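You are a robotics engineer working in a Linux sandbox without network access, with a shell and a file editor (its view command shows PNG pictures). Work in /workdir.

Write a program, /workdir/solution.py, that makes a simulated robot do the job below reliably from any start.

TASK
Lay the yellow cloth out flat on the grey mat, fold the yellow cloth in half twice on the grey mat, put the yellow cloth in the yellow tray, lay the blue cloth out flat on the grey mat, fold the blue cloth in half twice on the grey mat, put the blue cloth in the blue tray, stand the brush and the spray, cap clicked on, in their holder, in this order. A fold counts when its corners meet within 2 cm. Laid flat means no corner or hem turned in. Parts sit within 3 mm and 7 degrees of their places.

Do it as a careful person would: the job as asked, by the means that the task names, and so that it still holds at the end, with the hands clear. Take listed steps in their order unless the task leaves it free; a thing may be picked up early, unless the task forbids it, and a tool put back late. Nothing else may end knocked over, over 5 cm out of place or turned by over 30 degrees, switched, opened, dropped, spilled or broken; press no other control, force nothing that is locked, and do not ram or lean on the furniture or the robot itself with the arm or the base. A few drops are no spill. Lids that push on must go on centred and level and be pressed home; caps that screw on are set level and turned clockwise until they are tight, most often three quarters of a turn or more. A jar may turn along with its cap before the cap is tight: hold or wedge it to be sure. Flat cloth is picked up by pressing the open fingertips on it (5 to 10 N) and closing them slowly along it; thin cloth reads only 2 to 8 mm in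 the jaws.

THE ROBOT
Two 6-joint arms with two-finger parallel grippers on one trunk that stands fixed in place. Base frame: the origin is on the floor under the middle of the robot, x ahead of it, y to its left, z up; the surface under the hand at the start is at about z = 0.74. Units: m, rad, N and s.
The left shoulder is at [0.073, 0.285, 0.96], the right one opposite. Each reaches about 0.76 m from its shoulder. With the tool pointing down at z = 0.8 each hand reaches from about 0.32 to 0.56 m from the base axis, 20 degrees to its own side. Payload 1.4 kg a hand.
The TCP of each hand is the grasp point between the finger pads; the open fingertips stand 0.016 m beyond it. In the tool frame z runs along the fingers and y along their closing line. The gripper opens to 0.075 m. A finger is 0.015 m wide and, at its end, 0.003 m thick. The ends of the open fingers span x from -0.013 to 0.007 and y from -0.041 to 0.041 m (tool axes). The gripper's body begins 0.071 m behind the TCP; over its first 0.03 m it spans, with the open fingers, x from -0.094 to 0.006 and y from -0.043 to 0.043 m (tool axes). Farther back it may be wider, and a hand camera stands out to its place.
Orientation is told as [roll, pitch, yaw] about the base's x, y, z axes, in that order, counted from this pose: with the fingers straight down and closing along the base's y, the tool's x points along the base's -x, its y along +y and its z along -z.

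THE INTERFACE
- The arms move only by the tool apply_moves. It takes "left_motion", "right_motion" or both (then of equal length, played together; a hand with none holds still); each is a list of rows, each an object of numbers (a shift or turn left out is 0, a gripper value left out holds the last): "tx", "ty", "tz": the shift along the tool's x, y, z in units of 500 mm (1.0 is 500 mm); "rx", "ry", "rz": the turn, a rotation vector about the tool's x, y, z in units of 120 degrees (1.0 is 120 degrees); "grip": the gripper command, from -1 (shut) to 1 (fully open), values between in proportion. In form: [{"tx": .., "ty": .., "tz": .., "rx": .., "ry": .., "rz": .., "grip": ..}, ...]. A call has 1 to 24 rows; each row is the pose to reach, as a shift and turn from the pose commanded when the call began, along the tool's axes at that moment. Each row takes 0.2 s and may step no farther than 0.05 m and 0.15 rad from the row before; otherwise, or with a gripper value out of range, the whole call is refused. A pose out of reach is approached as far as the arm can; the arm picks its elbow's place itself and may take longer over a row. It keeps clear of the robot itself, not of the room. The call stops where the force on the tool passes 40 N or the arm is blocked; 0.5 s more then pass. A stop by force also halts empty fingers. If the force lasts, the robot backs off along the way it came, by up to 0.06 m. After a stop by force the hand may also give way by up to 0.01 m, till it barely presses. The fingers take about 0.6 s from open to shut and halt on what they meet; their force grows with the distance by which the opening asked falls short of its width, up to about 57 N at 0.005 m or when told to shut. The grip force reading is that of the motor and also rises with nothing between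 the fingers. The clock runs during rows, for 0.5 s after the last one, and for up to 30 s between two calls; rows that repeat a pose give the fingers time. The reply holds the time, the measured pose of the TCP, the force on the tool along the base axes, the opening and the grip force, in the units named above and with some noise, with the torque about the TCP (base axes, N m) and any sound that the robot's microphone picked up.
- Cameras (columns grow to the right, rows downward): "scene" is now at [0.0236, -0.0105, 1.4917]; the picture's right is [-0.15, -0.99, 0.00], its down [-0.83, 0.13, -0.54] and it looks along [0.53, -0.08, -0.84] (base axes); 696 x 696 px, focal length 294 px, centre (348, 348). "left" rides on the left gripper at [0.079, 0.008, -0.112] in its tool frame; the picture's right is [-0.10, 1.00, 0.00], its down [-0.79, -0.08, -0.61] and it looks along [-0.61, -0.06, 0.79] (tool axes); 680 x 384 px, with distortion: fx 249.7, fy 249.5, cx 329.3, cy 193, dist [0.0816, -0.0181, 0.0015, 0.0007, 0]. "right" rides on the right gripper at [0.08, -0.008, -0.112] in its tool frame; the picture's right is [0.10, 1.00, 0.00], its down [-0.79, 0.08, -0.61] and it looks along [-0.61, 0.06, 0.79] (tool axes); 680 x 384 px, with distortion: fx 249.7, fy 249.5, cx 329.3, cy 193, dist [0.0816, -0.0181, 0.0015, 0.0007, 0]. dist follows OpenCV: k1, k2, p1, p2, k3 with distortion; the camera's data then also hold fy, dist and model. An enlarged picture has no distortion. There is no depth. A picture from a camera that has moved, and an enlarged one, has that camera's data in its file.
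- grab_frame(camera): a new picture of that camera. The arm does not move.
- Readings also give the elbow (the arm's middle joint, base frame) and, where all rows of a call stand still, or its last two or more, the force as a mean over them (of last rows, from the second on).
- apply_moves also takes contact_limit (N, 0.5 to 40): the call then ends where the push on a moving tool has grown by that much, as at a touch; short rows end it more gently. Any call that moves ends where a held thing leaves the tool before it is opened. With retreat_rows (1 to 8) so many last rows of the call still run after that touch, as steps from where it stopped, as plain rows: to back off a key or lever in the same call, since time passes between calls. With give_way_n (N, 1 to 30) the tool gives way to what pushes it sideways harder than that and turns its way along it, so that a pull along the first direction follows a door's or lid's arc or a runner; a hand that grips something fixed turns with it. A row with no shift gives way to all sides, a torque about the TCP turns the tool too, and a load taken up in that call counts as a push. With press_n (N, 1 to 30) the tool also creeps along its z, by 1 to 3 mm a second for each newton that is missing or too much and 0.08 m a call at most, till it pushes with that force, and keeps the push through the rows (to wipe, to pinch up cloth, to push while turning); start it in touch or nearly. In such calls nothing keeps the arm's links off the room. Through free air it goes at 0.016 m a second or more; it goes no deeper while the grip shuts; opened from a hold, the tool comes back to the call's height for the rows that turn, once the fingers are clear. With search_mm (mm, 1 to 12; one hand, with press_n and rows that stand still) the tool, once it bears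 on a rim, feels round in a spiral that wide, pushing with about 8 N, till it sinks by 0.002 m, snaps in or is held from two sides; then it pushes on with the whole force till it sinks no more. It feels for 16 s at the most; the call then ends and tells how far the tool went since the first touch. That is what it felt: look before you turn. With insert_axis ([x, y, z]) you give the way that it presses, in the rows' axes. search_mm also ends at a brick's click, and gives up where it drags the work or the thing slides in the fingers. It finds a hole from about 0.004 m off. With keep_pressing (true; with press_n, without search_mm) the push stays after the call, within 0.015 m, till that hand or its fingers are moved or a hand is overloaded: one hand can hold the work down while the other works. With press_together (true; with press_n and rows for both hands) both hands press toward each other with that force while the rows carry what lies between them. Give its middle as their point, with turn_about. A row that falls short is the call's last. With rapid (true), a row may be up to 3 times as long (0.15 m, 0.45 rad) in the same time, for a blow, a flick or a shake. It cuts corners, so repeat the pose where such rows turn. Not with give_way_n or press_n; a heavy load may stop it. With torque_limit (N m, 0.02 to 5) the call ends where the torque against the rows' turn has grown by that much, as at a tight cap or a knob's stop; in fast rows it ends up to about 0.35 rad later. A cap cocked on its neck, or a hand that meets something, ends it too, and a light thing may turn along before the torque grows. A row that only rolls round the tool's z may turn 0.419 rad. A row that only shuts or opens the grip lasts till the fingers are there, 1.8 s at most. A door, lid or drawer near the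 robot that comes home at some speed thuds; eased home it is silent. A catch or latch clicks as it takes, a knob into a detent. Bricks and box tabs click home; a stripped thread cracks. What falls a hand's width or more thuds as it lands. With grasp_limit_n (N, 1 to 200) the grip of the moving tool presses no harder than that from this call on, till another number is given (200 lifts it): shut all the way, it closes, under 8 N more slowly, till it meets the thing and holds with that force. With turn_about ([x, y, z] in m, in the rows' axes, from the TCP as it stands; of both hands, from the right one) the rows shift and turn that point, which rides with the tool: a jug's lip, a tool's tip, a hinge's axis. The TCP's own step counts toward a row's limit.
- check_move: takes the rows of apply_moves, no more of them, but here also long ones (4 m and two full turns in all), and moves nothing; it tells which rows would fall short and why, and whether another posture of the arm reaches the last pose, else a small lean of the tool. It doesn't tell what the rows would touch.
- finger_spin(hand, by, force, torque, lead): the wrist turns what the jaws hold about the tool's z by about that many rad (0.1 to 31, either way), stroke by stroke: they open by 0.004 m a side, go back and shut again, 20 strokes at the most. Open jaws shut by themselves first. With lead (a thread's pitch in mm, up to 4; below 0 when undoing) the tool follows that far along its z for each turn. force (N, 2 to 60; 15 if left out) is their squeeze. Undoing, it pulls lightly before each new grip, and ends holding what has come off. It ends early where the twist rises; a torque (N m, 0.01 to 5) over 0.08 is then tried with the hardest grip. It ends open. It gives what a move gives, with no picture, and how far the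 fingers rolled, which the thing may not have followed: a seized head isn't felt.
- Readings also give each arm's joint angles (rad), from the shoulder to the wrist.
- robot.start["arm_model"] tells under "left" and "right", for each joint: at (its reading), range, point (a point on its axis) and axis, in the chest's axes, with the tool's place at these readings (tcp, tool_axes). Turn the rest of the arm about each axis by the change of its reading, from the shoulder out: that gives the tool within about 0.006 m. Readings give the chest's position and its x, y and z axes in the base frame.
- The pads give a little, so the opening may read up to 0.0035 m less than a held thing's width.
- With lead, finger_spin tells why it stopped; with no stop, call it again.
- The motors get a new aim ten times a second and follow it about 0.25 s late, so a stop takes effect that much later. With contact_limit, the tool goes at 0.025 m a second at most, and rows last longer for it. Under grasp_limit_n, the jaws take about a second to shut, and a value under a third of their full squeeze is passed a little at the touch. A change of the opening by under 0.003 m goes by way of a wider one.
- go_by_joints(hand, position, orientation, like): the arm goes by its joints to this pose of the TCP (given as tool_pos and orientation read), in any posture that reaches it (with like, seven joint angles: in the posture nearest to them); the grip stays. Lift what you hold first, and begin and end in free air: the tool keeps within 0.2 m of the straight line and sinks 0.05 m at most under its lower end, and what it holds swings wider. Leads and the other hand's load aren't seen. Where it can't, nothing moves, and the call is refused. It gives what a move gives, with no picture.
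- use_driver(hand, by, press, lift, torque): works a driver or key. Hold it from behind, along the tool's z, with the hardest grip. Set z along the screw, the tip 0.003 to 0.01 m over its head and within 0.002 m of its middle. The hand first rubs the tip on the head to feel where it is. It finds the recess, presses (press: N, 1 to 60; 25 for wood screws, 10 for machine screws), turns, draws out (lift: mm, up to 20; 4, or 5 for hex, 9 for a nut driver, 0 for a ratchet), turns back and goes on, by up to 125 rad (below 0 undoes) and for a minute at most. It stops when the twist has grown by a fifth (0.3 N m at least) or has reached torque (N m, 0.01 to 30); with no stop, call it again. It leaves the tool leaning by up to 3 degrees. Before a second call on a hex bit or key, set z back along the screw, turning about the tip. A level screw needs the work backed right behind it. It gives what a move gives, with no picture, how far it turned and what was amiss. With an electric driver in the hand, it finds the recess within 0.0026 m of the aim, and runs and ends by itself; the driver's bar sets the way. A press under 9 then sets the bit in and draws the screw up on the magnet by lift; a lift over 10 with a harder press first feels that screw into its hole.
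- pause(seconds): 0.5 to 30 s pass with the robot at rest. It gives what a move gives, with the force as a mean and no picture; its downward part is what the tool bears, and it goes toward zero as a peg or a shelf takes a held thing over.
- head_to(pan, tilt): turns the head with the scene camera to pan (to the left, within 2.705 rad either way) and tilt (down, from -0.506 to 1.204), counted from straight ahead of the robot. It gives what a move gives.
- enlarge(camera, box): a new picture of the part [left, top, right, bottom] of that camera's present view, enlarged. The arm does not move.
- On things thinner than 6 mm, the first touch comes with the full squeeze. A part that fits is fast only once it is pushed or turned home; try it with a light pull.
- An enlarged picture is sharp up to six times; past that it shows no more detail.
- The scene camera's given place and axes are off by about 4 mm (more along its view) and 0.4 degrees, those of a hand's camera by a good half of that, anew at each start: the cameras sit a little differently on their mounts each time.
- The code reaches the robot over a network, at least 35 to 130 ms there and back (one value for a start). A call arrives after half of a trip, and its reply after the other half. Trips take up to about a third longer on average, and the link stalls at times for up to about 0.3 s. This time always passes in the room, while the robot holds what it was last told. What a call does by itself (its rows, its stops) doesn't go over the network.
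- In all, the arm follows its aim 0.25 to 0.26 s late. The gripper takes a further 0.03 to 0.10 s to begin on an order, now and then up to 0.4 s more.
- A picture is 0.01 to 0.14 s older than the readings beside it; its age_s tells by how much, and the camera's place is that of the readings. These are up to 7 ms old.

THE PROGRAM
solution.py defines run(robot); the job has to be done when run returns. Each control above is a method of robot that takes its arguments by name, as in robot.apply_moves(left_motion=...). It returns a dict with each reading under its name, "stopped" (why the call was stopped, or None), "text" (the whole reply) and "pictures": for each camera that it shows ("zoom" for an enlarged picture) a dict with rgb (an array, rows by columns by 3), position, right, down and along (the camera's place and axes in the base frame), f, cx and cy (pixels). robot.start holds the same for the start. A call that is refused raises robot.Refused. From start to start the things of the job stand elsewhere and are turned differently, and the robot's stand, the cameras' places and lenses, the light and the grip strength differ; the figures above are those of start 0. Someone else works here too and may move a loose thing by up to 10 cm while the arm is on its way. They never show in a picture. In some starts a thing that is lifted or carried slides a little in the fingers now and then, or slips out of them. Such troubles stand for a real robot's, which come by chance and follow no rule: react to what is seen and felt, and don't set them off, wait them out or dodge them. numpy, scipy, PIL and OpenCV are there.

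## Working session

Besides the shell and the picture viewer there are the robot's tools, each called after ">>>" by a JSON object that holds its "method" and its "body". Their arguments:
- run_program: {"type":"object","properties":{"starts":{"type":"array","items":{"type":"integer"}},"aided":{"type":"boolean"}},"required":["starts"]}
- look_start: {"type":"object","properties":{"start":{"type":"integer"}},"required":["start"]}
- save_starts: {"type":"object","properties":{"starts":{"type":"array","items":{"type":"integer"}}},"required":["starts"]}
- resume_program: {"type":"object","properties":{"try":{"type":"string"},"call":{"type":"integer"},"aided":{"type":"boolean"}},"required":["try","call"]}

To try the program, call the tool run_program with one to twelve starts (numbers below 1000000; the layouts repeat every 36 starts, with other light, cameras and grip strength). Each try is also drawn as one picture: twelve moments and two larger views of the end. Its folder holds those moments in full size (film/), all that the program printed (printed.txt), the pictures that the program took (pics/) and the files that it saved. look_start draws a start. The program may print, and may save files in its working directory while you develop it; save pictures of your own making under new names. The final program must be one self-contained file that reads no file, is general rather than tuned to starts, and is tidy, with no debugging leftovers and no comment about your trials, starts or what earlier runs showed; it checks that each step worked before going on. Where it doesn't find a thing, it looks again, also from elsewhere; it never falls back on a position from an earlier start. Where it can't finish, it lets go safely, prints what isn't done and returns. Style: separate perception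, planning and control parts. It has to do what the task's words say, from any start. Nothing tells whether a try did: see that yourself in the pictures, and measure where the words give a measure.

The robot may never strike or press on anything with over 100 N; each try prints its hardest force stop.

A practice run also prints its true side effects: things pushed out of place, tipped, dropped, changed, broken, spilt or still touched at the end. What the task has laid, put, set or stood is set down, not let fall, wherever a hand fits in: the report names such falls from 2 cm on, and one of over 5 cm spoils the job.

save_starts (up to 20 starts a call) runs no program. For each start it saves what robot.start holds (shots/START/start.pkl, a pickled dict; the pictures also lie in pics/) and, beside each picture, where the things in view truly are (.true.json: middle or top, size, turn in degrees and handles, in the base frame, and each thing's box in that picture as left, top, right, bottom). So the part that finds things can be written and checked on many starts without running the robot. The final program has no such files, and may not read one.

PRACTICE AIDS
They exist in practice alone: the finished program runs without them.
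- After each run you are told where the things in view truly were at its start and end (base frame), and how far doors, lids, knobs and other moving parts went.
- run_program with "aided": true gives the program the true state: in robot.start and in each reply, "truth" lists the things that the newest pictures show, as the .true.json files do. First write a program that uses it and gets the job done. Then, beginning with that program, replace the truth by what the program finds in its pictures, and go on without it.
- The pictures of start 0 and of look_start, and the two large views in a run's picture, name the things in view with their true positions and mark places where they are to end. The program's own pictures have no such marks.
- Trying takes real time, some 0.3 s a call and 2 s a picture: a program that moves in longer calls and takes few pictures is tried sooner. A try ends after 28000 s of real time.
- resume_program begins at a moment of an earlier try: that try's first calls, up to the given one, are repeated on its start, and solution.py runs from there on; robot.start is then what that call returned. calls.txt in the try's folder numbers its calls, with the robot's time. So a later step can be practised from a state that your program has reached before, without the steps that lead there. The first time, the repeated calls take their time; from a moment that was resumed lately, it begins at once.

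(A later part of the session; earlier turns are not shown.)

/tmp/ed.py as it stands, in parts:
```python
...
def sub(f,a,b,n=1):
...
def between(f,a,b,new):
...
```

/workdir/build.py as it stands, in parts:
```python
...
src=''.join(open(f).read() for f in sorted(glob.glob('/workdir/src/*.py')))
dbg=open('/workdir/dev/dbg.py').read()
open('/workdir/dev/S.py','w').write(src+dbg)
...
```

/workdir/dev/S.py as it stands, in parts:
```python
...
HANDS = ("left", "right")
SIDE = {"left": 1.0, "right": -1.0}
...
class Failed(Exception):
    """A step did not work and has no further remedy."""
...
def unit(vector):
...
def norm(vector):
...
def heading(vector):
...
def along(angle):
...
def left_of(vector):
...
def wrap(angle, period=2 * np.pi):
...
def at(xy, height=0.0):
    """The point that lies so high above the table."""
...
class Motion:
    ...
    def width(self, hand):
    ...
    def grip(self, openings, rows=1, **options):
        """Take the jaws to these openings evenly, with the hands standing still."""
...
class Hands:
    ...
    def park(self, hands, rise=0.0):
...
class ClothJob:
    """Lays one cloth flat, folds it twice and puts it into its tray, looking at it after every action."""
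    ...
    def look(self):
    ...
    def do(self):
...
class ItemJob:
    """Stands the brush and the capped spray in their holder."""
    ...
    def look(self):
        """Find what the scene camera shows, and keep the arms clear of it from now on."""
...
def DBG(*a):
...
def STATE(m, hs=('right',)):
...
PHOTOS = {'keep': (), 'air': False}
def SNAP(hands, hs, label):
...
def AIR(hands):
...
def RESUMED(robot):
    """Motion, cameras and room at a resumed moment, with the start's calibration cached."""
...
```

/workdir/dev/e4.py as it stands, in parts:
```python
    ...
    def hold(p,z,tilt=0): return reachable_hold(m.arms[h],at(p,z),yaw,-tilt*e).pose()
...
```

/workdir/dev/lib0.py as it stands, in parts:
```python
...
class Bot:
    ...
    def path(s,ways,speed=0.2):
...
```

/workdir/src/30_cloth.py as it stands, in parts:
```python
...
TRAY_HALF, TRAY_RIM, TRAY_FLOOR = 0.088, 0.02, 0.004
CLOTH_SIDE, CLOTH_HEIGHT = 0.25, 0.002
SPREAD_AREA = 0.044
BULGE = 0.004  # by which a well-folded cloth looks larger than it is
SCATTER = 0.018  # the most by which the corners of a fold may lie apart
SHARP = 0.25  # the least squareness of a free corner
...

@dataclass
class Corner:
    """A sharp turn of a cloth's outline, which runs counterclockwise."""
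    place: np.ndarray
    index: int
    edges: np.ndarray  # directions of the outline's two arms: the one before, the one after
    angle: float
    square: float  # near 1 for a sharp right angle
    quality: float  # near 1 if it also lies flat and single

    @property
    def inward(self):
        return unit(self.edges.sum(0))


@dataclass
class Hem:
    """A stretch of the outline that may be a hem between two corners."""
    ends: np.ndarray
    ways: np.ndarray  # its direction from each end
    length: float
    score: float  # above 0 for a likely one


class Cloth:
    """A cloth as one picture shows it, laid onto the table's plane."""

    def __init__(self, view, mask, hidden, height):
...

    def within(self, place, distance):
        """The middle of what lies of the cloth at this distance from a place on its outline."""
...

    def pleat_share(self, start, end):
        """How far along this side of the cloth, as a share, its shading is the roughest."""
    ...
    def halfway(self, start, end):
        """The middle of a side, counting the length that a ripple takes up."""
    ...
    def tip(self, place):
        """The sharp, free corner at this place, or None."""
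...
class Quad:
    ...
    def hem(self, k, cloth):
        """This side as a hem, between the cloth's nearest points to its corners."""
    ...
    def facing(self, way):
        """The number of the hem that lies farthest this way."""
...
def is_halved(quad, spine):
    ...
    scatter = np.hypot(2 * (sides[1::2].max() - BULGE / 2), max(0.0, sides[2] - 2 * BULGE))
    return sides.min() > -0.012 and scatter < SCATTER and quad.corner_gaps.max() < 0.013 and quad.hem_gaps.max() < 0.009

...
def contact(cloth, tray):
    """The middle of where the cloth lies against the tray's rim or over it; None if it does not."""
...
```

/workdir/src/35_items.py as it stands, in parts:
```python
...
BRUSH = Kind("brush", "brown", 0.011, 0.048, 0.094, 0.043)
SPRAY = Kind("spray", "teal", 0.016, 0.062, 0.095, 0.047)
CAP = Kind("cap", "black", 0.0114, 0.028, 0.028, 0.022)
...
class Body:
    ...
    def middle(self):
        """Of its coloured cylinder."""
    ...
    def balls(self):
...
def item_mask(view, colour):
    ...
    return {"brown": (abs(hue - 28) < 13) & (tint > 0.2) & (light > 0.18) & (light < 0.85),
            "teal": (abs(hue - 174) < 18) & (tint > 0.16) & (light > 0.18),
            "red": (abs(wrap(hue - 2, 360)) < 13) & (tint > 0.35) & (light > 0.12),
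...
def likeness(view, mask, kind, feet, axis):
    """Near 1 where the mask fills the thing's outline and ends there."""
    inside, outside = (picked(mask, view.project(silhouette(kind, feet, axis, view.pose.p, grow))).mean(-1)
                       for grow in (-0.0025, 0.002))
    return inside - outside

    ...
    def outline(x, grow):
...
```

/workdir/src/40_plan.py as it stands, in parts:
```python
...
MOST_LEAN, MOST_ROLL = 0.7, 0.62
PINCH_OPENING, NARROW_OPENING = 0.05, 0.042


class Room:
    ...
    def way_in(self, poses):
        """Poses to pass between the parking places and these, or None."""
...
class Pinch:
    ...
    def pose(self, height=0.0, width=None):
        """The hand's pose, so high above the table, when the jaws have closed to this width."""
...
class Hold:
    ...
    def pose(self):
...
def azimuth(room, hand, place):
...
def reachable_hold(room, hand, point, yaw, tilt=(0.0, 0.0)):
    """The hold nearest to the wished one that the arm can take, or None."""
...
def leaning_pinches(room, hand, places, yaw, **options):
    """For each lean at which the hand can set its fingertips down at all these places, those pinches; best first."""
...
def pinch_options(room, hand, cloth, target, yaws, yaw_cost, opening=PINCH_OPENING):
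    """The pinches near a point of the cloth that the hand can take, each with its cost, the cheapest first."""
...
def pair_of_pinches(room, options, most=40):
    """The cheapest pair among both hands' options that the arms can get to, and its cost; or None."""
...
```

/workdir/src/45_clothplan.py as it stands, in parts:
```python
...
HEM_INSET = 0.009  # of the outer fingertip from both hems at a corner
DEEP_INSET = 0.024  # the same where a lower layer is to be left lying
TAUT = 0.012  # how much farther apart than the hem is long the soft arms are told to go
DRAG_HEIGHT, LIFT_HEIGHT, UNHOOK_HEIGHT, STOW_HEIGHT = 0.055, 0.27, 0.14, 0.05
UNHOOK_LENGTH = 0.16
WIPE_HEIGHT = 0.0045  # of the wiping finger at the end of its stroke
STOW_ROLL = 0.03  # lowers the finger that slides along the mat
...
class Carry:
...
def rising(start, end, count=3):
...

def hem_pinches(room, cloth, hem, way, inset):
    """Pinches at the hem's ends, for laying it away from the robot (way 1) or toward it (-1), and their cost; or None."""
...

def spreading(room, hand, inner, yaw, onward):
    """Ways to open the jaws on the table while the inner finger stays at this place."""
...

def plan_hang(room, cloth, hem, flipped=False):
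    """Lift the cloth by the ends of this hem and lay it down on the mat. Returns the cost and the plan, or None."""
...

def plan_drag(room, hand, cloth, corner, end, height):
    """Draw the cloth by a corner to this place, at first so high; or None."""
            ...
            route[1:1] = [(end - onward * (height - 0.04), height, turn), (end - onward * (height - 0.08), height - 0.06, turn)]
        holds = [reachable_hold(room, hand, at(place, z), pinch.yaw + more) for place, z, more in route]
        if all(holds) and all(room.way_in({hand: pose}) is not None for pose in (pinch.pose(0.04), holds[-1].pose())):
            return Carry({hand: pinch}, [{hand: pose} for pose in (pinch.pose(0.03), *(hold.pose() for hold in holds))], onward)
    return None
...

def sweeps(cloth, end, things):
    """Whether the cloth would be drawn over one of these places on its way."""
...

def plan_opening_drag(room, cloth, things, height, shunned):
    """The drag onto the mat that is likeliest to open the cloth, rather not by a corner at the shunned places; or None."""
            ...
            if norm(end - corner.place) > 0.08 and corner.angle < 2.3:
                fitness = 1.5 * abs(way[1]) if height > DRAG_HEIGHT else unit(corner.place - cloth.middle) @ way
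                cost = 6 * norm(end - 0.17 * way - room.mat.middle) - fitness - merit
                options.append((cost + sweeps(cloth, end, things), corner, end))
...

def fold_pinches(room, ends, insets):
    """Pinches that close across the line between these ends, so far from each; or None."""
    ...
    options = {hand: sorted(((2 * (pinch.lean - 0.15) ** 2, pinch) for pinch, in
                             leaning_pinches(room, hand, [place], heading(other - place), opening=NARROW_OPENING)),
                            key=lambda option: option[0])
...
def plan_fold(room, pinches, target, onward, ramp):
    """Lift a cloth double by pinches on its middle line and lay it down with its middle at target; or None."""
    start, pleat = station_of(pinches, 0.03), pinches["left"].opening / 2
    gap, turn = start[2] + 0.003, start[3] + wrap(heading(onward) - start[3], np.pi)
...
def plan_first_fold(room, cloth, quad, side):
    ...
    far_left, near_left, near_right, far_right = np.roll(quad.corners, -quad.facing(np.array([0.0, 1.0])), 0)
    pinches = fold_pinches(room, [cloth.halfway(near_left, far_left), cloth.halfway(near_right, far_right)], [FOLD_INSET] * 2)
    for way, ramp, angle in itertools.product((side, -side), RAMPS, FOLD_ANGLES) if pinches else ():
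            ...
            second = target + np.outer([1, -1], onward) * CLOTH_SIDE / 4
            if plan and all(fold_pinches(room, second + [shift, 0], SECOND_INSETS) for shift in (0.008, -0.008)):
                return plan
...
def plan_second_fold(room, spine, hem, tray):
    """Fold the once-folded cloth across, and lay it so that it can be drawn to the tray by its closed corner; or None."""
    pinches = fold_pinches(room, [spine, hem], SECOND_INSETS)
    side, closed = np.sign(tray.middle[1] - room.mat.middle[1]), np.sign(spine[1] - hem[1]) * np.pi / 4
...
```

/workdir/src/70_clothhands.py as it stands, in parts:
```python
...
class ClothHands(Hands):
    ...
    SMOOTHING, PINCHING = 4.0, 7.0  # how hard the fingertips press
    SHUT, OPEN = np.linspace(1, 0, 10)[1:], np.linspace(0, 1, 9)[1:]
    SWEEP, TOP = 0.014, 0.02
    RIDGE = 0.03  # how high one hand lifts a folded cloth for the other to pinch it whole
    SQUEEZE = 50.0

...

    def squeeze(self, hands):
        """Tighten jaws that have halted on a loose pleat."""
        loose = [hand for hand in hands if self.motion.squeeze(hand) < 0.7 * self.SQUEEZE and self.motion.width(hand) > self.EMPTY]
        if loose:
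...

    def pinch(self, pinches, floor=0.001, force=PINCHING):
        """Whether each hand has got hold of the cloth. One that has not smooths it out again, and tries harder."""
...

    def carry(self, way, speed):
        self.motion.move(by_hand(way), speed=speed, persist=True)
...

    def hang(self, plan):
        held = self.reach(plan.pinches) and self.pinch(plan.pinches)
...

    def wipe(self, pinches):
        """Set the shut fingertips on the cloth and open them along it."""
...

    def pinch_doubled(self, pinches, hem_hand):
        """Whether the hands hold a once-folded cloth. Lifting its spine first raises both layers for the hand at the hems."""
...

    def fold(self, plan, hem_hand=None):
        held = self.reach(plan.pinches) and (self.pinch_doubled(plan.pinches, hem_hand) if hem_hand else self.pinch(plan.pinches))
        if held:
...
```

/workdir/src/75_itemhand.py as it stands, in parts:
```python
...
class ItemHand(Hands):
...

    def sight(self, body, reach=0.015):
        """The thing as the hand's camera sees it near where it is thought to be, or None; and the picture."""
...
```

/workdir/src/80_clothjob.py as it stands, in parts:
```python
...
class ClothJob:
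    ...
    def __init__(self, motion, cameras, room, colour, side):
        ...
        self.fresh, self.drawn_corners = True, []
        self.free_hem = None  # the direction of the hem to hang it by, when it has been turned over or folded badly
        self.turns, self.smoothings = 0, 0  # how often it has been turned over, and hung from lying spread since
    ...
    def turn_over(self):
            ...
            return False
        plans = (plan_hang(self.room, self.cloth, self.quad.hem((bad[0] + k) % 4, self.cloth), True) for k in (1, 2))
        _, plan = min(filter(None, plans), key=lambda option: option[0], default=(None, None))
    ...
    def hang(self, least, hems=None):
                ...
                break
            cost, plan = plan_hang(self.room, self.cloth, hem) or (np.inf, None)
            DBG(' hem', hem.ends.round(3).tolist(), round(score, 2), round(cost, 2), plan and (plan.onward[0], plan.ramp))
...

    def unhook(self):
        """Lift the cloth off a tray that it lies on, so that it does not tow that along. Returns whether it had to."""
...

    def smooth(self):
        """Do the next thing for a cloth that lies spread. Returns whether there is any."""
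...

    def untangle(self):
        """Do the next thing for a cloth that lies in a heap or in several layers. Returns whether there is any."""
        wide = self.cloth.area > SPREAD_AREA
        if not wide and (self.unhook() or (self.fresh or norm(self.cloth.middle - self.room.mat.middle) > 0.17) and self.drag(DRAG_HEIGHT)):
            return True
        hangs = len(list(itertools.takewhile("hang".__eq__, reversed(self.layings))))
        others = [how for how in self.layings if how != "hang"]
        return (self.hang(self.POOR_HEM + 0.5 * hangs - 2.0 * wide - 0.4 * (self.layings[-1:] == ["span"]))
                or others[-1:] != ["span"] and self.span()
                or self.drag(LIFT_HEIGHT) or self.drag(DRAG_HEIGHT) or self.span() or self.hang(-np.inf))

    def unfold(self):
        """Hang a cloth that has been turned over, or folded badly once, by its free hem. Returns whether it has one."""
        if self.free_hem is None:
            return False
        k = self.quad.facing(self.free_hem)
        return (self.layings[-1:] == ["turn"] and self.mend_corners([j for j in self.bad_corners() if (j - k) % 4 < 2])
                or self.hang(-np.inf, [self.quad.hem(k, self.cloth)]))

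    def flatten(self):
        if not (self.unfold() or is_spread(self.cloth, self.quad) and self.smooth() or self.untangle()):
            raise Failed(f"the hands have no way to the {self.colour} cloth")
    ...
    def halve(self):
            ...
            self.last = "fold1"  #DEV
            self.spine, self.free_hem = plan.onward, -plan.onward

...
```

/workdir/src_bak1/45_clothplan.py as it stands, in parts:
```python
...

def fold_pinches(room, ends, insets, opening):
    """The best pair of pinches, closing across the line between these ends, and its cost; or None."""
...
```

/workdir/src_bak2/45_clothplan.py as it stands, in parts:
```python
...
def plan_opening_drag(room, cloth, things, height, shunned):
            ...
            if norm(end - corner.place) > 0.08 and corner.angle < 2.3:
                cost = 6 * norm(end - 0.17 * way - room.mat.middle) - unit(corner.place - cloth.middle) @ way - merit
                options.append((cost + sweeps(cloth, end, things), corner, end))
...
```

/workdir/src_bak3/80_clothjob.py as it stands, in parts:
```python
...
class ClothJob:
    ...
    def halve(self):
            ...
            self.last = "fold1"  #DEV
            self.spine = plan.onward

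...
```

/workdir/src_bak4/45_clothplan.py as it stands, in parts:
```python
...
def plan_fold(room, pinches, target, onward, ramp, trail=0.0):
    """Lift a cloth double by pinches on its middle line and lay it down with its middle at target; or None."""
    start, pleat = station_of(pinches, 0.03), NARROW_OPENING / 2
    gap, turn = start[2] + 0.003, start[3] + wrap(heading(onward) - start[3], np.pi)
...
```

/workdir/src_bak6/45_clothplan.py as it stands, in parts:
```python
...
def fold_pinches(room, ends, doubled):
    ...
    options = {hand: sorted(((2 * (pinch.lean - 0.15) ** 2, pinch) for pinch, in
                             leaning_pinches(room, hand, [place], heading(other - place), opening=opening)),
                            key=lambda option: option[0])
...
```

View /tmp/a.png

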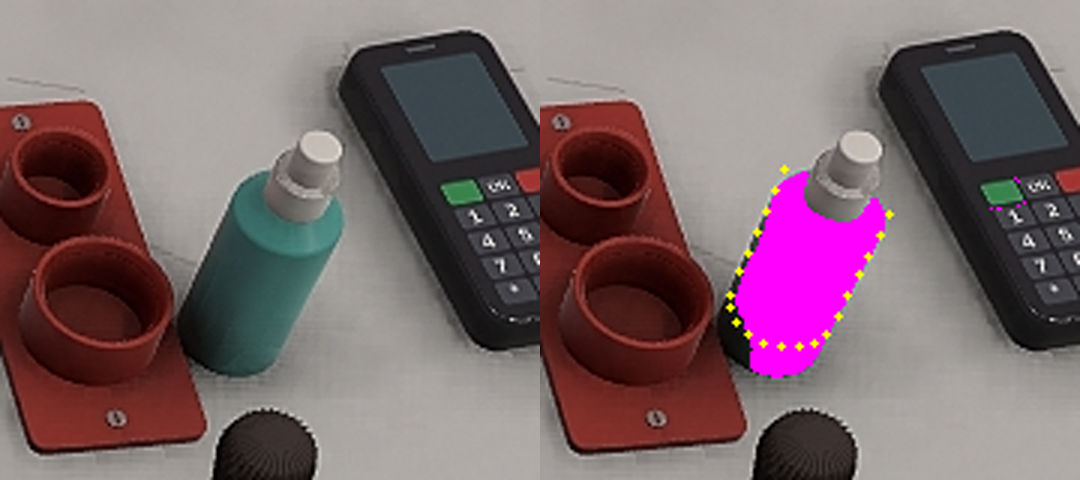

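```bash
cd /workdir; cat > /tmp/e.py <<'EOF'
import sys; sys.path.insert(0,'/workdir/dev')
from ed import *
# items
sub('35_items.py','''    """Near 1 where the mask fills the thing's outline and ends there."""''','''    """Near 1 where the mask fills the thing's outline and ends there. Shade may hide a colour, but only black spills over."""''')
sub('35_items.py','''                       for grow in (-0.0025, 0.002))
    return inside - outside''','''                       for grow in (-0.0025, 0.002))
    return inside - outside * (1 if kind.colour == "black" else 2)''')
sub('35_items.py','''"teal": (abs(hue - 174) < 18) & (tint > 0.16) & (light > 0.18)''','''"teal": (abs(hue - 174) < 18) & (tint > 0.16) & (light > 0.14)''')
sub('75_itemhand.py','def sight(self, body, reach=0.015):','def sight(self, body, reach=0.022):')

# planning
sub('40_plan.py','PINCH_OPENING, NARROW_OPENING = 0.05, 0.042\n','''PINCH_OPENING, NARROW_OPENING = 0.05, 0.042
SKIM_OPENING, GATHER_OPENING = 0.03, 0.074  # pinches that take the top layer alone, and all layers
''')
sub('45_clothplan.py','DEEP_INSET = 0.024  # the same where a lower layer is to be left lying\n','''SKIM_INSET = 0.028  # of a pinch from the outline, where the lower layers are to be left lying
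HANGING = CLOTH_SIDE - HEM_INSET - PINCH_OPENING  # the length of the cloth below the hands
''')
sub('45_clothplan.py','''DRAG_HEIGHT, LIFT_HEIGHT, UNHOOK_HEIGHT, STOW_HEIGHT = 0.055, 0.27, 0.14, 0.05
UNHOOK_LENGTH = 0.16
''','''DRAG_HEIGHT, UNHOOK_HEIGHT, STOW_HEIGHT = 0.055, 0.125, 0.05
UNHOOK_GAP = 0.042  # a pinch nearer to a tray draws the cloth tight round its rim
''')
between('45_clothplan.py','@dataclass\nclass Hang(Carry):','@dataclass\nclass Slide:','''@dataclass
class Grasp:
    """Two places by which to hang a cloth, whose bulk lies left of the line from the first to the second."""
    places: np.ndarray
    ways: np.ndarray  # the direction of the held edge from each place
    opening: float
    gap: float  # between the hands
    widest: float  # the gap up to which they feel for the cloth to come taut


@dataclass
class Hang(Carry):
    """A carry with the cloth taut between the hands; its way down is planned once the gap between them is known."""
    grasp: Grasp
    yaws: dict
    end: np.ndarray  # where the middle between the hands ends
    ramp: float  # how much of the run-up for a shallow touchdown there is room for
    flipped: bool  # whether the cloth is laid on its other face

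    def stations(self, gap):
        """The way down: the tail meets the table at a shallow angle, so that it is drawn out and not tucked under."""
        steps = [(HANGING + 0.03 + 0.06 * self.ramp, HANGING + 0.035), (HANGING + 0.02 + 0.055 * self.ramp, HANGING + 0.006),
                 (HANGING + 0.005 * self.ramp, HANGING - 0.022), (0.075, 0.06)]
        return [(self.end - self.onward * short, height, gap, 0.0) for short, height in steps]


''')
between('45_clothplan.py','def hem_pinches(','def spreading(','''def hem_grasp(hem):
    inward = np.array([left_of(hem.ways[0]), -left_of(hem.ways[1])])
    gap = min(CLOTH_SIDE, hem.length + 0.04) - 2 * HEM_INSET
    return Grasp(hem.ends + HEM_INSET * hem.ways + (HEM_INSET + PINCH_OPENING / 2) * inward, hem.ways, PINCH_OPENING, gap, gap)


def skim_grasps(cloth, held):
    """Grasps of the top layer alone, the best first: wide, far off the cloth's middle, and not at the edge last held."""
    options = []
    for a, b in itertools.permutations(cloth.core(SKIM_INSET), 2):
        way, gap = unit(b - a), min(norm(b - a), 0.2)
        offset = left_of(way) @ (cloth.middle - a)
        if gap > 0.085 and offset > -0.005:
            grasp = Grasp((a + b) / 2 + np.outer([-gap / 2, gap / 2], way), np.array([way, -way]), SKIM_OPENING, gap + TAUT, 0.26)
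            options.append((gap + 2 * offset - 0.05 * np.clip(-held @ left_of(way), 0.0, 1.0) ** 4, grasp))
    return sorted(options, key=lambda option: -option[0])


def hanging_pinches(room, cloth, grasp, way):
    """Pinches for laying the held edge away from the robot (way 1) or toward it (-1), with cost and yaws; or None."""
    places, ways = (dict(zip(HANDS, pair[::-int(way)])) for pair in (grasp.places, grasp.ways))
    if abs(wrap(heading(places["left"] - places["right"]) - np.pi / 2)) > 1.75:
        return None
    options = {}
    for hand in HANDS:
        best = heading(ways[hand])
        options[hand] = pinch_options(room, hand, cloth, places[hand], best + np.add.outer([0, np.pi], [-0.5, -0.25, 0, 0.25, 0.5]).ravel(),
                                      lambda yaw: 8 * wrap(yaw - best, np.pi) ** 2 + 1.7 * (np.cos(yaw - best) < 0), grasp.opening)
    pair = pair_of_pinches(room, options)
    return pair and (*pair, {hand: wrap(pair[1][hand].yaw - heading(ways[hand]) - SIDE[hand] * np.pi / 2) for hand in HANDS})


''')
between('45_clothplan.py','def plan_hang(','def sweeps(','''def plan_hang(room, cloth, grasp, flipped=False):
    """Lift the cloth by this grasp and lay it down on the mat. Returns the cost and the plan, or None."""
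    plans = []
    for way in (1.0, -1.0):
        pair = hanging_pinches(room, cloth, grasp, -way if flipped else way)
        for ramp, (rank, target) in itertools.product(RAMPS, enumerate(flat_places(room.mat))) if pair else ():
            cost, pinches, yaws = pair
            onward, start = np.array([way, 0.0]), station_of(pinches, 0.04)
            hang = Hang(pinches, [], onward, grasp, yaws, target + onward * (HANGING - CLOTH_SIDE / 2), ramp, flipped)
            laying = plan_laying(room, hang, grasp.gap)
            hang.way = laying and pair_way(room, rising(start, hang.stations(grasp.gap + TAUT)[0]), yaws,
                                           {hand: laying[1][hand].lean if laying[1] else 0.1 for hand in HANDS})
            if hang.way:
                plans.append((cost + 0.1 * rank + 2 * (1 - ramp) + 0.3 * abs(start[3]), hang))
                break
    return min(plans, key=lambda plan: plan[0], default=None)


def one_handed(room, hand, pinch, route, onward):
    """The carry along a route of (place, height, turn), or None."""
    holds = [reachable_hold(room, hand, at(place, height), pinch.yaw + turn) for place, height, turn in route]
    if all(holds) and all(room.way_in({hand: pose}) is not None for pose in (pinch.pose(0.04), holds[-1].pose())):
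        return Carry({hand: pinch}, [{hand: hold.pose()} for hold in holds], onward)
    return None


def plan_drag(room, hand, cloth, corner, end):
    """Draw the cloth by a corner to this place; or None."""
    onward, best = unit(end - corner.place), heading(corner.inward) + np.pi / 2
    turn = wrap(heading(onward) - heading(-corner.inward))
    options = pinch_options(room, hand, cloth, corner.place,
                            [best + more + half for more in (-0.6, -0.3, 0, 0.3, 0.6) for half in (0, np.pi)],
                            lambda yaw: 2 * wrap(yaw - best, np.pi) ** 2, NARROW_OPENING)
    plans = (one_handed(room, hand, pinch, [(pinch.place, DRAG_HEIGHT, 0.0), (end - 0.02 * onward, DRAG_HEIGHT, turn), (end, 0.012, turn)], onward)
             for _, pinch in options[:8])
    return next(filter(None, plans), None)


def plan_unhook(room, cloth, tray):
    """Lift the cloth's top layer straight up off the rim of a tray that it lies on, and draw it onto the mat; or None."""
    side, rim = np.sign(tray.middle[1] - room.mat.middle[1]), contact(cloth, tray)
    hand, places = "left" if side > 0 else "right", cloth.places(0.02)
    places = places[abs(tray.offset(places)).max(1) > TRAY_HALF + UNHOOK_GAP]
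    if not len(places):
        return None
    place = places[np.linalg.norm(places - rim, axis=1).argmin()]
    for turn, beyond in itertools.product((0.0, 0.5, -0.5, 1.0, -1.0), (0.08, 0.04, 0.0, -0.05)):
        end = room.mat.place([-0.01, -side * beyond])
        onward, clear = unit(end - place), place + 0.04 * unit(place - rim) + 0.04 * unit(end - place)
        route = [((place + rim) / 2, 0.045, 0.0), (rim, 0.075, 0.0), (rim, UNHOOK_HEIGHT, 0.0), (clear, UNHOOK_HEIGHT, 0.0),
                 (clear + 0.11 * onward, DRAG_HEIGHT, 0.0), (end - 0.02 * onward, DRAG_HEIGHT, 0.0), (end, 0.02, 0.0)]
        for pinch, in leaning_pinches(room, hand, [place], azimuth(room, hand, place) + turn, opening=SKIM_OPENING)[:2]:
            plan = one_handed(room, hand, pinch, route, onward)
            if plan:
                return plan
    return None


''')
sub('45_clothplan.py','def plan_opening_drag(room, cloth, things, height, shunned):','def plan_opening_drag(room, cloth, things, shunned):')
sub('45_clothplan.py','''                fitness = 1.5 * abs(way[1]) if height > DRAG_HEIGHT else unit(corner.place - cloth.middle) @ way
                cost = 6 * norm(end - 0.17 * way - room.mat.middle) - fitness - merit''','''                cost = 6 * norm(end - 0.17 * way - room.mat.middle) - unit(corner.place - cloth.middle) @ way - merit''')
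sub('45_clothplan.py','plan_drag(room, hand, cloth, corner, end, height)','plan_drag(room, hand, cloth, corner, end)')
sub('45_clothplan.py','def fold_pinches(room, ends, insets):','def fold_pinches(room, ends, insets, opening):')
sub('45_clothplan.py','heading(other - place), opening=NARROW_OPENING)),','heading(other - place), opening=opening)),')
sub('45_clothplan.py','start, pleat = station_of(pinches, 0.03), pinches["left"].opening / 2','start, pleat = station_of(pinches, 0.03), NARROW_OPENING / 2')
sub('45_clothplan.py','''    pinches = fold_pinches(room, [cloth.halfway(near_left, far_left), cloth.halfway(near_right, far_right)], [FOLD_INSET] * 2)''','''    ends = cloth.halfway(near_left, far_left), cloth.halfway(near_right, far_right)
    pinches = fold_pinches(room, ends, [FOLD_INSET] * 2, NARROW_OPENING)''')
sub('45_clothplan.py','second + [shift, 0], SECOND_INSETS)','second + [shift, 0], SECOND_INSETS, GATHER_OPENING)')
sub('45_clothplan.py','[spine, hem], SECOND_INSETS)','[spine, hem], SECOND_INSETS, GATHER_OPENING)')
sub('45_clothplan.py','''            holds = [reachable_hold(room, hand, at(place, z), pinch.yaw + more) for place, z, more in route]
            if all(holds) and room.way_in({hand: pinch.pose(0.04)}) is not None:
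                return Carry({hand: pinch}, [{hand: hold.pose()} for hold in holds], onward)''','''            plan = one_handed(room, hand, pinch, route, onward)
            if plan:
                return plan''')

# perception
between('30_cloth.py','    def within(self, place, distance):','    def pleat_share(','''    def places(self, inset):
        """All places that lie so far within the outline."""
        return self.grid.place(np.argwhere(self.depth > inset)[:, ::-1])

    def core(self, inset):
        """The corners of what lies so far within the outline."""
        places = (1000 * self.places(inset)).astype(np.float32)
        return cv2.approxPolyDP(cv2.convexHull(places), 4, True)[:, 0].astype(float) / 1000 if len(places) else []

''')
sub('30_cloth.py','SPREAD_AREA = 0.044\n','SPREAD_AREA, LAYERED_AREA = 0.044, 0.038  # a smaller cloth has no two free corners to count on\n')
sub('30_cloth.py','SCATTER = 0.018  # the most by which the corners of a fold may lie apart','SCATTER = 0.02  # the most by which the corners of a fold may lie apart')
sub('30_cloth.py','sides.min() > -0.012 and scatter < SCATTER and quad.corner_gaps.max() < 0.013 and quad.hem_gaps.max() < 0.009','sides.min() > -0.016 and scatter < SCATTER and quad.corner_gaps.max() < 0.016 and quad.hem_gaps.max() < 0.014')

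# control
between('70_clothhands.py','    def pinch(self, pinches, floor','    def carry(','''    def pinch(self, pinches, floor=0.001):
        """Whether each hand has got hold of the cloth. One that has not smooths it out again, and tries harder and wider."""
        missed, leads = pinches, {}
        force = self.SMOOTHING if any(pinch.opening == SKIM_OPENING for pinch in pinches.values()) else self.PINCHING
        for more, least in ((0.0, 0.035), (3.0, NARROW_OPENING), (8.0, NARROW_OPENING)):
            leads.update(self.land({hand: pinch.pose(floor) for hand, pinch in missed.items()}, force + more))
            SNAP(self, missed, 'landed')
            self.stroke(missed, leads, floor, self.SHUT)
            DBG(' closed', STATE(self.motion, missed))
            self.squeeze(missed)
            SNAP(self, missed, 'closed')
            missed = {hand: replace(pinch, opening=max(pinch.opening, least)) for hand, pinch in missed.items() if not self.holds(hand)}
            if not missed:
                return True
            self.stroke(missed if more < 8.0 else pinches, leads, floor, self.OPEN)
        return False

    def gather(self, pinches):
        """Whether the hands hold all layers: their wide jaws push these up in one ridge, and shut on it above the table."""
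        down = {hand: pinch.pose(0.001) for hand, pinch in pinches.items()}
        self.stroke(pinches, self.land(down, self.PINCHING), 0.001, self.GATHER)
        self.carry([{hand: pinch.pose(self.RIDGE) for hand, pinch in pinches.items()}], 0.1)
        self.motion.grip(dict.fromkeys(pinches, 0.0))
        self.squeeze(pinches)
        DBG(' gathered', STATE(self.motion, pinches))
        held = all(map(self.holds, pinches))
        if not held:
            self.stroke(pinches, self.land(down, self.SMOOTHING), 0.001, self.OPEN)
        return held

''')
sub('70_clothhands.py','''    def squeeze(self, hands):
        """Tighten jaws that have halted on a loose pleat."""
        loose = [hand for hand in hands if self.motion.squeeze(hand) < 0.7 * self.SQUEEZE and self.motion.width(hand) > self.EMPTY]''','''    def holds(self, hand):
        return self.motion.width(hand) > self.EMPTY

    def squeeze(self, hands):
        """Tighten jaws that have halted on a loose pleat."""
        loose = [hand for hand in hands if self.motion.squeeze(hand) < 0.7 * self.SQUEEZE and self.holds(hand)]''')
sub('70_clothhands.py','''    SHUT, OPEN = np.linspace(1, 0, 10)[1:], np.linspace(0, 1, 9)[1:]''','''    SHUT, GATHER, OPEN = np.linspace(1, 0, 10)[1:], np.linspace(1, 0.3, 12)[1:], np.linspace(0, 1, 9)[1:]''')
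sub('70_clothhands.py','    RIDGE = 0.03  # how high one hand lifts a folded cloth for the other to pinch it whole\n','    RIDGE = 0.014  # the height at which the jaws shut on a gathered ridge\n')
between('70_clothhands.py','    def hang(self, plan):','    def wipe(','''    def taut_gap(self, plan):
        """Take the hands apart till the cloth holds them back. Returns the gap between them."""
        gap = plan.grasp.gap
        while gap < min(plan.grasp.widest, self.gap()) and all(map(self.holds, HANDS)):
            way = plain_way_down(self.room, plan, gap + 3 * TAUT)
            if not way:
                break
            self.carry(way[:1], 0.15)
            gap += 2 * TAUT
        return min(gap + 0.004, self.gap() - 0.002)

    def hang(self, plan):
        held = self.reach(plan.pinches) and self.pinch(plan.pinches)
        if held:
            self.carry(plan.way, 0.18)
            gaps = np.linspace(self.taut_gap(plan), plan.grasp.gap, 3)
            DBG(' gap', gaps.round(3))
            AIR(self)
            way, pinches = next(filter(None, (plan_laying(self.room, plan, gap) for gap in gaps)))
            self.carry(way, 0.16)
            if pinches:
                self.spread(pinches, plan.onward)
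            else:
                self.let_go(way[-1], 0.025)
        self.park(plan.pinches, 0.05)
        return held

''')
between('70_clothhands.py','    def pinch_doubled(','    def fold(','')
sub('70_clothhands.py','(self.pinch_doubled(plan.pinches, hem_hand) if hem_hand else self.pinch(plan.pinches))','(self.gather if hem_hand else self.pinch)(plan.pinches)')

# job
sub('80_clothjob.py','plan_hang(self.room, self.cloth, self.quad.hem((bad[0] + k) % 4, self.cloth), True)','plan_hang(self.room, self.cloth, hem_grasp(self.quad.hem((bad[0] + k) % 4, self.cloth)), True)')
sub('80_clothjob.py','plan_hang(self.room, self.cloth, hem) or','plan_hang(self.room, self.cloth, hem_grasp(hem)) or')
between('80_clothjob.py','    def unhook(self):','    def smooth(self):','''    def skim(self):
        """Hang the cloth by two places of its top layer, so that the others fall open. Returns whether there was a way to."""
        grasps = skim_grasps(self.cloth, self.held)[:8] if self.tried["missed"] < 2 else []
        plans = ((score, plan_hang(self.room, self.cloth, grasp)) for score, grasp in grasps)
        plans = list(itertools.islice(((plan[0] - 40 * score, plan[1]) for score, plan in plans if plan), 2))
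        if plans:
            _, plan = min(plans, key=lambda option: option[0])
            DBG(' skim', plan.grasp.places.round(3).tolist(), round(plan.grasp.gap, 3), plan.onward[0], plan.ramp, len(grasps))
            self.lay(plan, "skim", plan.onward)
        return bool(plans)

    def drag(self):
        """Draw the cloth onto the mat, first lifting it off a tray that it would tow along. Returns whether there was a way to."""
        things = [balls[0, :2] for name, balls in self.room.things.items() if name in (BRUSH.name, SPRAY.name, CAP.name)]
        trays = [tray for tray in self.trays.values() if contact(self.cloth, tray) is not None]
        plan = (trays and self.room.plan(plan_unhook, self.cloth, trays[0])
                or self.room.plan(plan_opening_drag, self.cloth, things, self.drawn_corners[-2:]))
        if plan:
            (hand, pinch), = plan.pinches.items()
            DBG(' drag', 'unhook' * bool(trays), hand, pinch.place.round(3), plan.way[-1][hand].tip.round(3), len(plan.way))
            self.drawn_corners.append(pinch.place)
            if self.hands.drag(plan):
                self.laid("drag")
                self.drawn_corners.append(plan.way[-1][hand].tip[:2])
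        return bool(plan)

''')
between('80_clothjob.py','    def untangle(self):','    def flatten(self):','''    def untangle(self):
        """Do the next thing for a cloth that lies in a heap or in several layers. Returns whether there is any."""
        def run_of(how):
            return len(list(itertools.takewhile(how.__eq__, reversed(self.layings))))

        astray = self.fresh or norm(self.cloth.middle - self.room.mat.middle) > 0.17
        return (self.cloth.area < SPREAD_AREA and (astray or run_of("skim") > 3) and self.drag()
                or self.cloth.area > LAYERED_AREA and self.hang(self.POOR_HEM - 2.0 + 0.8 * run_of("hang"))
                or self.skim() or run_of("drag") < 2 and self.drag() or self.hang(-np.inf) or self.drag())

    def finish_turn(self):
        """Hang a cloth that has just been turned over by its free hem. Returns whether that is due."""
        if self.free_hem is None or self.cloth.area < LAYERED_AREA:
            return False
        k = self.quad.facing(self.free_hem)
        return (self.mend_corners([j for j in self.bad_corners() if (j - k) % 4 < 2])
                or self.hang(-np.inf, [self.quad.hem(k, self.cloth)]))

''')
sub('80_clothjob.py','self.unfold() or','self.finish_turn() or')
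sub('80_clothjob.py','self.spine, self.free_hem = plan.onward, -plan.onward','self.spine = plan.onward')
sub('80_clothjob.py','when it has been turned over or folded badly','when it has been turned over')
EOF
python3 /tmp/e.py; python3 build.py dev/e27.py; python3 dev/fake2.py 2>&1 | tail -8; grep "SEEN\|STATE" runs/054_start44/log.txt | grep SEEN | cut -c1-150
```

```text
brush True 18.800000000000004
cap True 39.1
spray True 58.30000000000002
{Kind(name='brush', colour='brown', radius=0.011, coloured=0.048, height=0.094, grip_height=0.043): Body(kind=Kind(name='brush', colour='brown', radius=0.011, coloured=0.048, height=0.094, grip_height=0.043), foot=array([ 0.476 , -0.3821,  0.743 ]), axis=array([0., 0., 1.])), Kind(name='spray', colour='teal', radius=0.016, coloured=0.062, height=0.095, grip_height=0.047): Body(kind=Kind(name='spray', colour='teal', radius=0.016, coloured=0.062, height=0.095, grip_height=0.047), foot=array([ 0.4275, -0.3817,  0.743 ]), axis=array([0., 0., 1.])), Kind(name='cap', colour='black', radius=0.0114, coloured=0.028, height=0.028, grip_height=0.022): Body(kind=Kind(name='cap', colour='black', radius=0.0114, coloured=0.028, height=0.028, grip_height=0.022), foot=array([ 0.4275, -0.3817,  0.809 ]), axis=array([0., 0., 1.]))}
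halved 101.70000000000005 [0.5   0.866]
quartered 128.70000000000007 [ 1. -0.]
stowed 147.20000000000005 stowed
True False False True 187.0999999999999
SEEN yellow heap d003 A=303 len [171, 218, 141, 197] cgap [21, 24, 20, 18] hgap 33 tips [0.0, 0.0, 0.0, 0.0] over 254 [#41 t=47.9 real=88]
SEEN yellow drag d005 A=310 len [178, 222, 137, 200] cgap [21, 24, 19, 18] hgap 32 tips [0.0, 0.0, 0.0, 0.0] over 253 [#54 t=74.8 real=130]
SEEN yellow drag d007 A=560 len [270, 230, 216, 259] cgap [11, 28, 21, 21] hgap 18 tips [0.6, 0.0, 0.0, 0.0] over 5 [#68 t=100.6 real=183]
SEEN yellow shift d009 A=596 len [260, 232, 236, 260] cgap [3, 16, 11, 21] hgap 9 tips [1.0, 0.0, 0.0, 0.0] over -13 [#79 t=117.3 real=213]
SEEN yellow stretch d011 A=617 len [252, 249, 241, 255] cgap [3, 8, 3, 21] hgap 3 tips [1.0, 0.5, 1.0, 0.0] over -20 [#91 t=133.9 real=240]
SEEN yellow stretch d013 A=617 len [252, 244, 251, 249] cgap [3, 5, 4, 16] hgap 5 tips [1.0, 0.6, 1.0, 0.0] over -11 [#103 t=152.6 real=272]
SEEN yellow corner_wipe d015 A=614 len [252, 245, 250, 247] cgap [3, 5, 4, 17] hgap 4 tips [1.0, 0.5, 0.9, 0.0] over -12 [#113 t=165.9 real=295]
SEEN yellow turn d017 A=513 len [251, 201, 254, 206] cgap [17, 0, 1, 0] hgap 4 tips [0.0, 1.0, 0.7, 0.9] over -12 [#128 t=196.5 real=362]
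SEEN yellow corner_wipe d019 A=513 len [249, 202, 254, 206] cgap [10, 1, 1, 0] hgap 4 tips [0.0, 1.0, 0.7, 0.9] over -12 [#139 t=213.0 real=386]
SEEN yellow hang d021 A=539 len [270, 257, 252, 170] cgap [3, 8, 2, 4] hgap 12 tips [0.0, 1.0, 0.9, 0.9] over 2 [#157 t=247.0 real=468]
SEEN yellow stretch d023 A=551 len [263, 262, 256, 174] cgap [1, 11, 3, 3] hgap 12 tips [0.0, 1.0, 0.9, 1.0] over 34 [#169 t=267.4 real=503]
SEEN yellow hang d025 A=585 len [250, 252, 258, 216] cgap [2, 27, 2, 5] hgap 13 tips [1.0, 0.0, 1.0, 0.8] over -29 [#188 t=300.3 real=570]
SEEN yellow stretch d027 A=571 len [241, 253, 219, 245] cgap [28, 1, 1, 6] hgap 15 tips [0.0, 1.0, 0.9, 1.0] over -30 [#200 t=320.8 real=603]
SEEN yellow hang d029 A=567 len [248, 261, 212, 244] cgap [24, 7, 9, 6] hgap 10 tips [0.0, 0.7, 0.9, 1.0] over -23 [#220 t=355.9 real=680]
SEEN yellow stretch d031 A=567 len [247, 261, 214, 243] cgap [24, 6, 9, 6] hgap 10 tips [0.0, 0.7, 0.8, 1.0] over -23 [#232 t=374.9 real=712]
SEEN yellow hang d033 A=610 len [236, 254, 255, 253] cgap [21, 5, 5, 2] hgap 11 tips [0.0, 0.6, 0.8, 0.9] over 8 [#251 t=412.5 real=794]
SEEN yellow stretch d035 A=618 len [247, 255, 251, 247] cgap [21, 5, 5, 0] hgap 5 tips [0.0, 0.7, 0.8, 0.9] over 9 [#263 t=430.3 real=822]
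SEEN yellow corner_wipe d037 A=619 len [248, 255, 251, 246] cgap [15, 6, 5, 0] hgap 3 tips [0.0, 0.7, 0.9, 0.9] over 9 [#273 t=445.3 real=848]
SEEN yellow turn d039 A=486 len [256, 207, 252, 180] cgap [10, 3, 16, 1] hgap 9 tips [0.0, 0.5, 0.0, 0.9] over -19 [#289 t=472.1 real=913]
SEEN yellow corner_wipe d041 A=480 len [259, 206, 246, 181] cgap [10, 4, 16, 0] hgap 8 tips [0.0, 0.5, 0.0, 0.9] over -19 [#300 t=488.1 real=941]
SEEN yellow hang d043 A=571 len [259, 220, 241, 252] cgap [23, 3, 5, 5] hgap 17 tips [0.0, 1.0, 0.1, 0.9] over 22 [#320 t=521.5 real=1038]
SEEN yellow stretch d045 A=615 len [257, 251, 244, 249] cgap [22, 3, 12, 1] hgap 15 tips [0.0, 1.0, 0.0, 1.0] over 23 [#330 t=538.4 real=1065]
SEEN yellow corner_wipe d047 A=607 len [252, 250, 247, 244] cgap [23, 4, 13, 2] hgap 10 tips [0.0, 1.0, 0.1, 0.9] over 22 [#341 t=554.8 real=1090]
SEEN yellow corner_wipe d049 A=597 len [253, 245, 244, 246] cgap [24, 4, 13, 3] hgap 9 tips [0.0, 1.0, 0.0, 0.9] over 22 [#352 t=570.3 real=1115]
SEEN yellow turn d051 A=457 len [168, 257, 195, 255] cgap [5, 3, 15, 6] hgap 8 tips [0.6, 1.0, 0.1, 0.3] over 12 [#368 t=604.7 real=1185]
SEEN yellow corner_wipe d053 A=458 len [168, 255, 195, 254] cgap [5, 3, 2, 7] hgap 8 tips [0.7, 1.0, 1.0, 0.3] over 12 [#377 t=618.0 real=1205]
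SEEN yellow hang d055 A=625 len [249, 254, 250, 252] cgap [18, 0, 3, 2] hgap 5 tips [0.0, 0.9, 1.0, 1.0] over 12 [#397 t=650.8 real=1275]
```

```bash
cd /workdir; cat dev/seq.py | head -40; python3 dev/seq.py 8 054_start44:4:24 || python3 dev/seq.py 8 054_44:4:24
```

```text
"""seq.py cols run_start[:first:count]... tangled states with the pinches that followed"""
import sys,re,glob; sys.path.insert(0,'/workdir/dev')
from S import *
def steps(d):
    out=[]
    for l in open(d+'/log.txt'):
        m=re.match(r'SEEN (\w+) (\w+) d(\d+) A=(\d+)',l)
        if m:
            if out: out[-1]['next']=m[2]; out[-1]['A2']=int(m[4])
            out.append(dict(colour=m[1],how=m[2],f=glob.glob(f'{d}/d{int(m[3])-1:03d}_*.pk')[0],A=int(m[4]),tips=[],next='',A2=0,hems=[]))
        elif l.startswith(' hem') and out: out[-1]['hems'].append(l)
        elif l.startswith(' landed') and out and not out[-1]['tips']: out[-1]['tips']=[(h,np.array([float(a),float(b)])) for h,a,b in re.findall(r'([lr]) \[\s*([-\d.]+)\s+([-\d.]+)\s*\]',l)]
    return out
def tile(s,n=260,half=0.17):
    v=LOAD(s['f']); mid=v.on_level(np.array(v.rgb.shape[1::-1])/2)[:2]; g=Grid(mid,half,2*half/n)
    im=v.sample(cv2.GaussianBlur(v.rgb,(0,0),0.8),g.points(0.002))[:n,:n]; im=np.clip(im.astype(float)**1.25*0.42,0,255).astype(np.uint8).copy()
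    for h,p in s['tips']: cv2.circle(im,tuple(np.round(g.pixel(p)).astype(int).tolist()),5,(255,0,0),2)
    cv2.putText(im,f"{s['f'].split('/')[-2].replace('start','')[1:]} {s['f'].split('/')[-1][1:4]} A{s['A']} >{s['next']}",(2,12),0,0.45,(255,255,255),1); return im
if __name__=='__main__':
    ims=[]
    for a in sys.argv[2:]:
        n,*r=a.split(':'); S=steps('/workdir/runs/'+n.replace('_','_start')); r=[int(x) for x in r] or [0,99]
        ims+=[tile(s) for s in S[r[0]:r[0]+r[1]]]
    c=int(sys.argv[1]); ims+=[ims[0]*0]*(-len(ims)%c)
    cv2.imwrite('/tmp/a.png',np.vstack([np.hstack(ims[k:k+c]) for k in range(0,len(ims),c)])[...,::-1])Traceback (most recent call last):
  File "/workdir/dev/seq.py", line 22, in <module>
    n,*r=a.split(':'); S=steps('/workdir/runs/'+n.replace('_','_start')); r=[int(x) for x in r] or [0,99]
                         ~~~~~^^^^^^^^^^^^^^^^^^^^^^^^^^^^^^^^^^^^^^^^^^
  File "/workdir/dev/seq.py", line 6, in steps
    for l in open(d+'/log.txt'):
             ~~~~^^^^^^^^^^^^^^
FileNotFoundError: [Errno 2] No such file or directory: '/workdir/runs/054_startstart44/log.txt'
```

View /tmp/a.png

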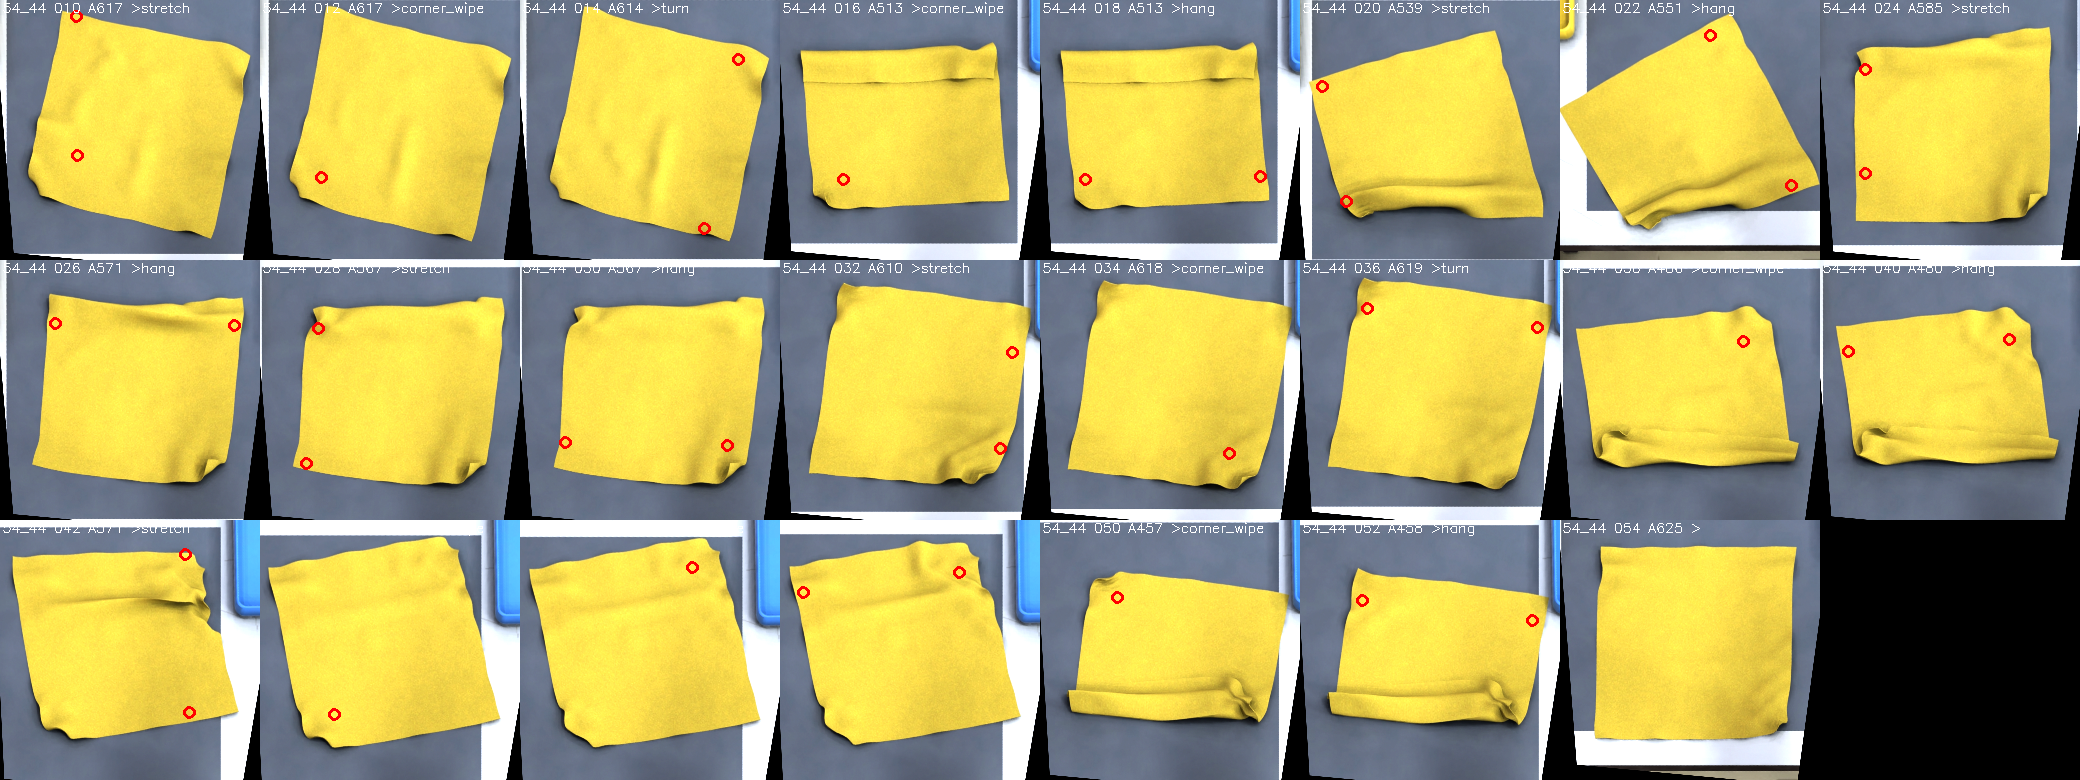

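```bash
cd /workdir; cat > dev/e32.py <<'EOF'
_K = [0]
def DEV_HOOK(job):
    _K[0] += 1
    if _K[0] > 3: raise Failed('enough')
def run(robot):
    try:
        m, c, room = RESUMED(robot); no = int(_os.getcwd().split('start')[-1].split('_')[0]); PHOTOS['air'] = True
        job = ClothJob(m, c, room, *(('yellow', 1) if no == 12 else ('blue', -1)))
        if no == 12: job.fresh = False; job.held = 3 * along(np.radians(60))
        else: ItemJob(m, c, room).look()
        job.do()
    except Exception:
        import traceback; DBG(traceback.format_exc())
EOF
python3 build.py dev/e32.py
```

```text
(no output)
```

>>> {"method": "resume_program", "body": {"try": "048_start12", "call": 92}}

```text
start 12: the program ran to its end; ended at 234 s after 73 calls; force stops 0; side effects: none; picture: runs/059_start12/film.png
truly, at the start (base frame, m): yellow cloth middle [0.353, 0.289, 0.754]; grey mat top [0.433, 0.06, 0.74], turned -90.0 degrees; yellow tray top [0.573, 0.332, 0.744], turned -90.0 degrees; blue cloth middle [0.369, -0.241, 0.755]; blue tray top [0.573, -0.212, 0.744], turned -90.0 degrees; screen spray middle [0.317, -0.435, 0.786], turned 21.0 degrees; dust brush middle [0.304, -0.31, 0.787], turned 169.0 degrees; spray cap middle [0.384, -0.343, 0.754], turned -131.0 degrees; blue tray middle [0.573, -0.212, 0.75], turned -90.0 degrees
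truly, at the end (base frame, m): yellow cloth middle [0.437, 0.044, 0.742]; grey mat top [0.433, 0.06, 0.74], turned -90.0 degrees; yellow tray top [0.573, 0.332, 0.744], turned -90.0 degrees; blue cloth middle [0.369, -0.241, 0.755]; blue tray top [0.573, -0.212, 0.744], turned -90.0 degrees; screen spray middle [0.317, -0.435, 0.786], turned 21.0 degrees; dust brush middle [0.304, -0.31, 0.787], turned 169.0 degrees; spray cap middle [0.384, -0.343, 0.754], turned -131.0 degrees
```

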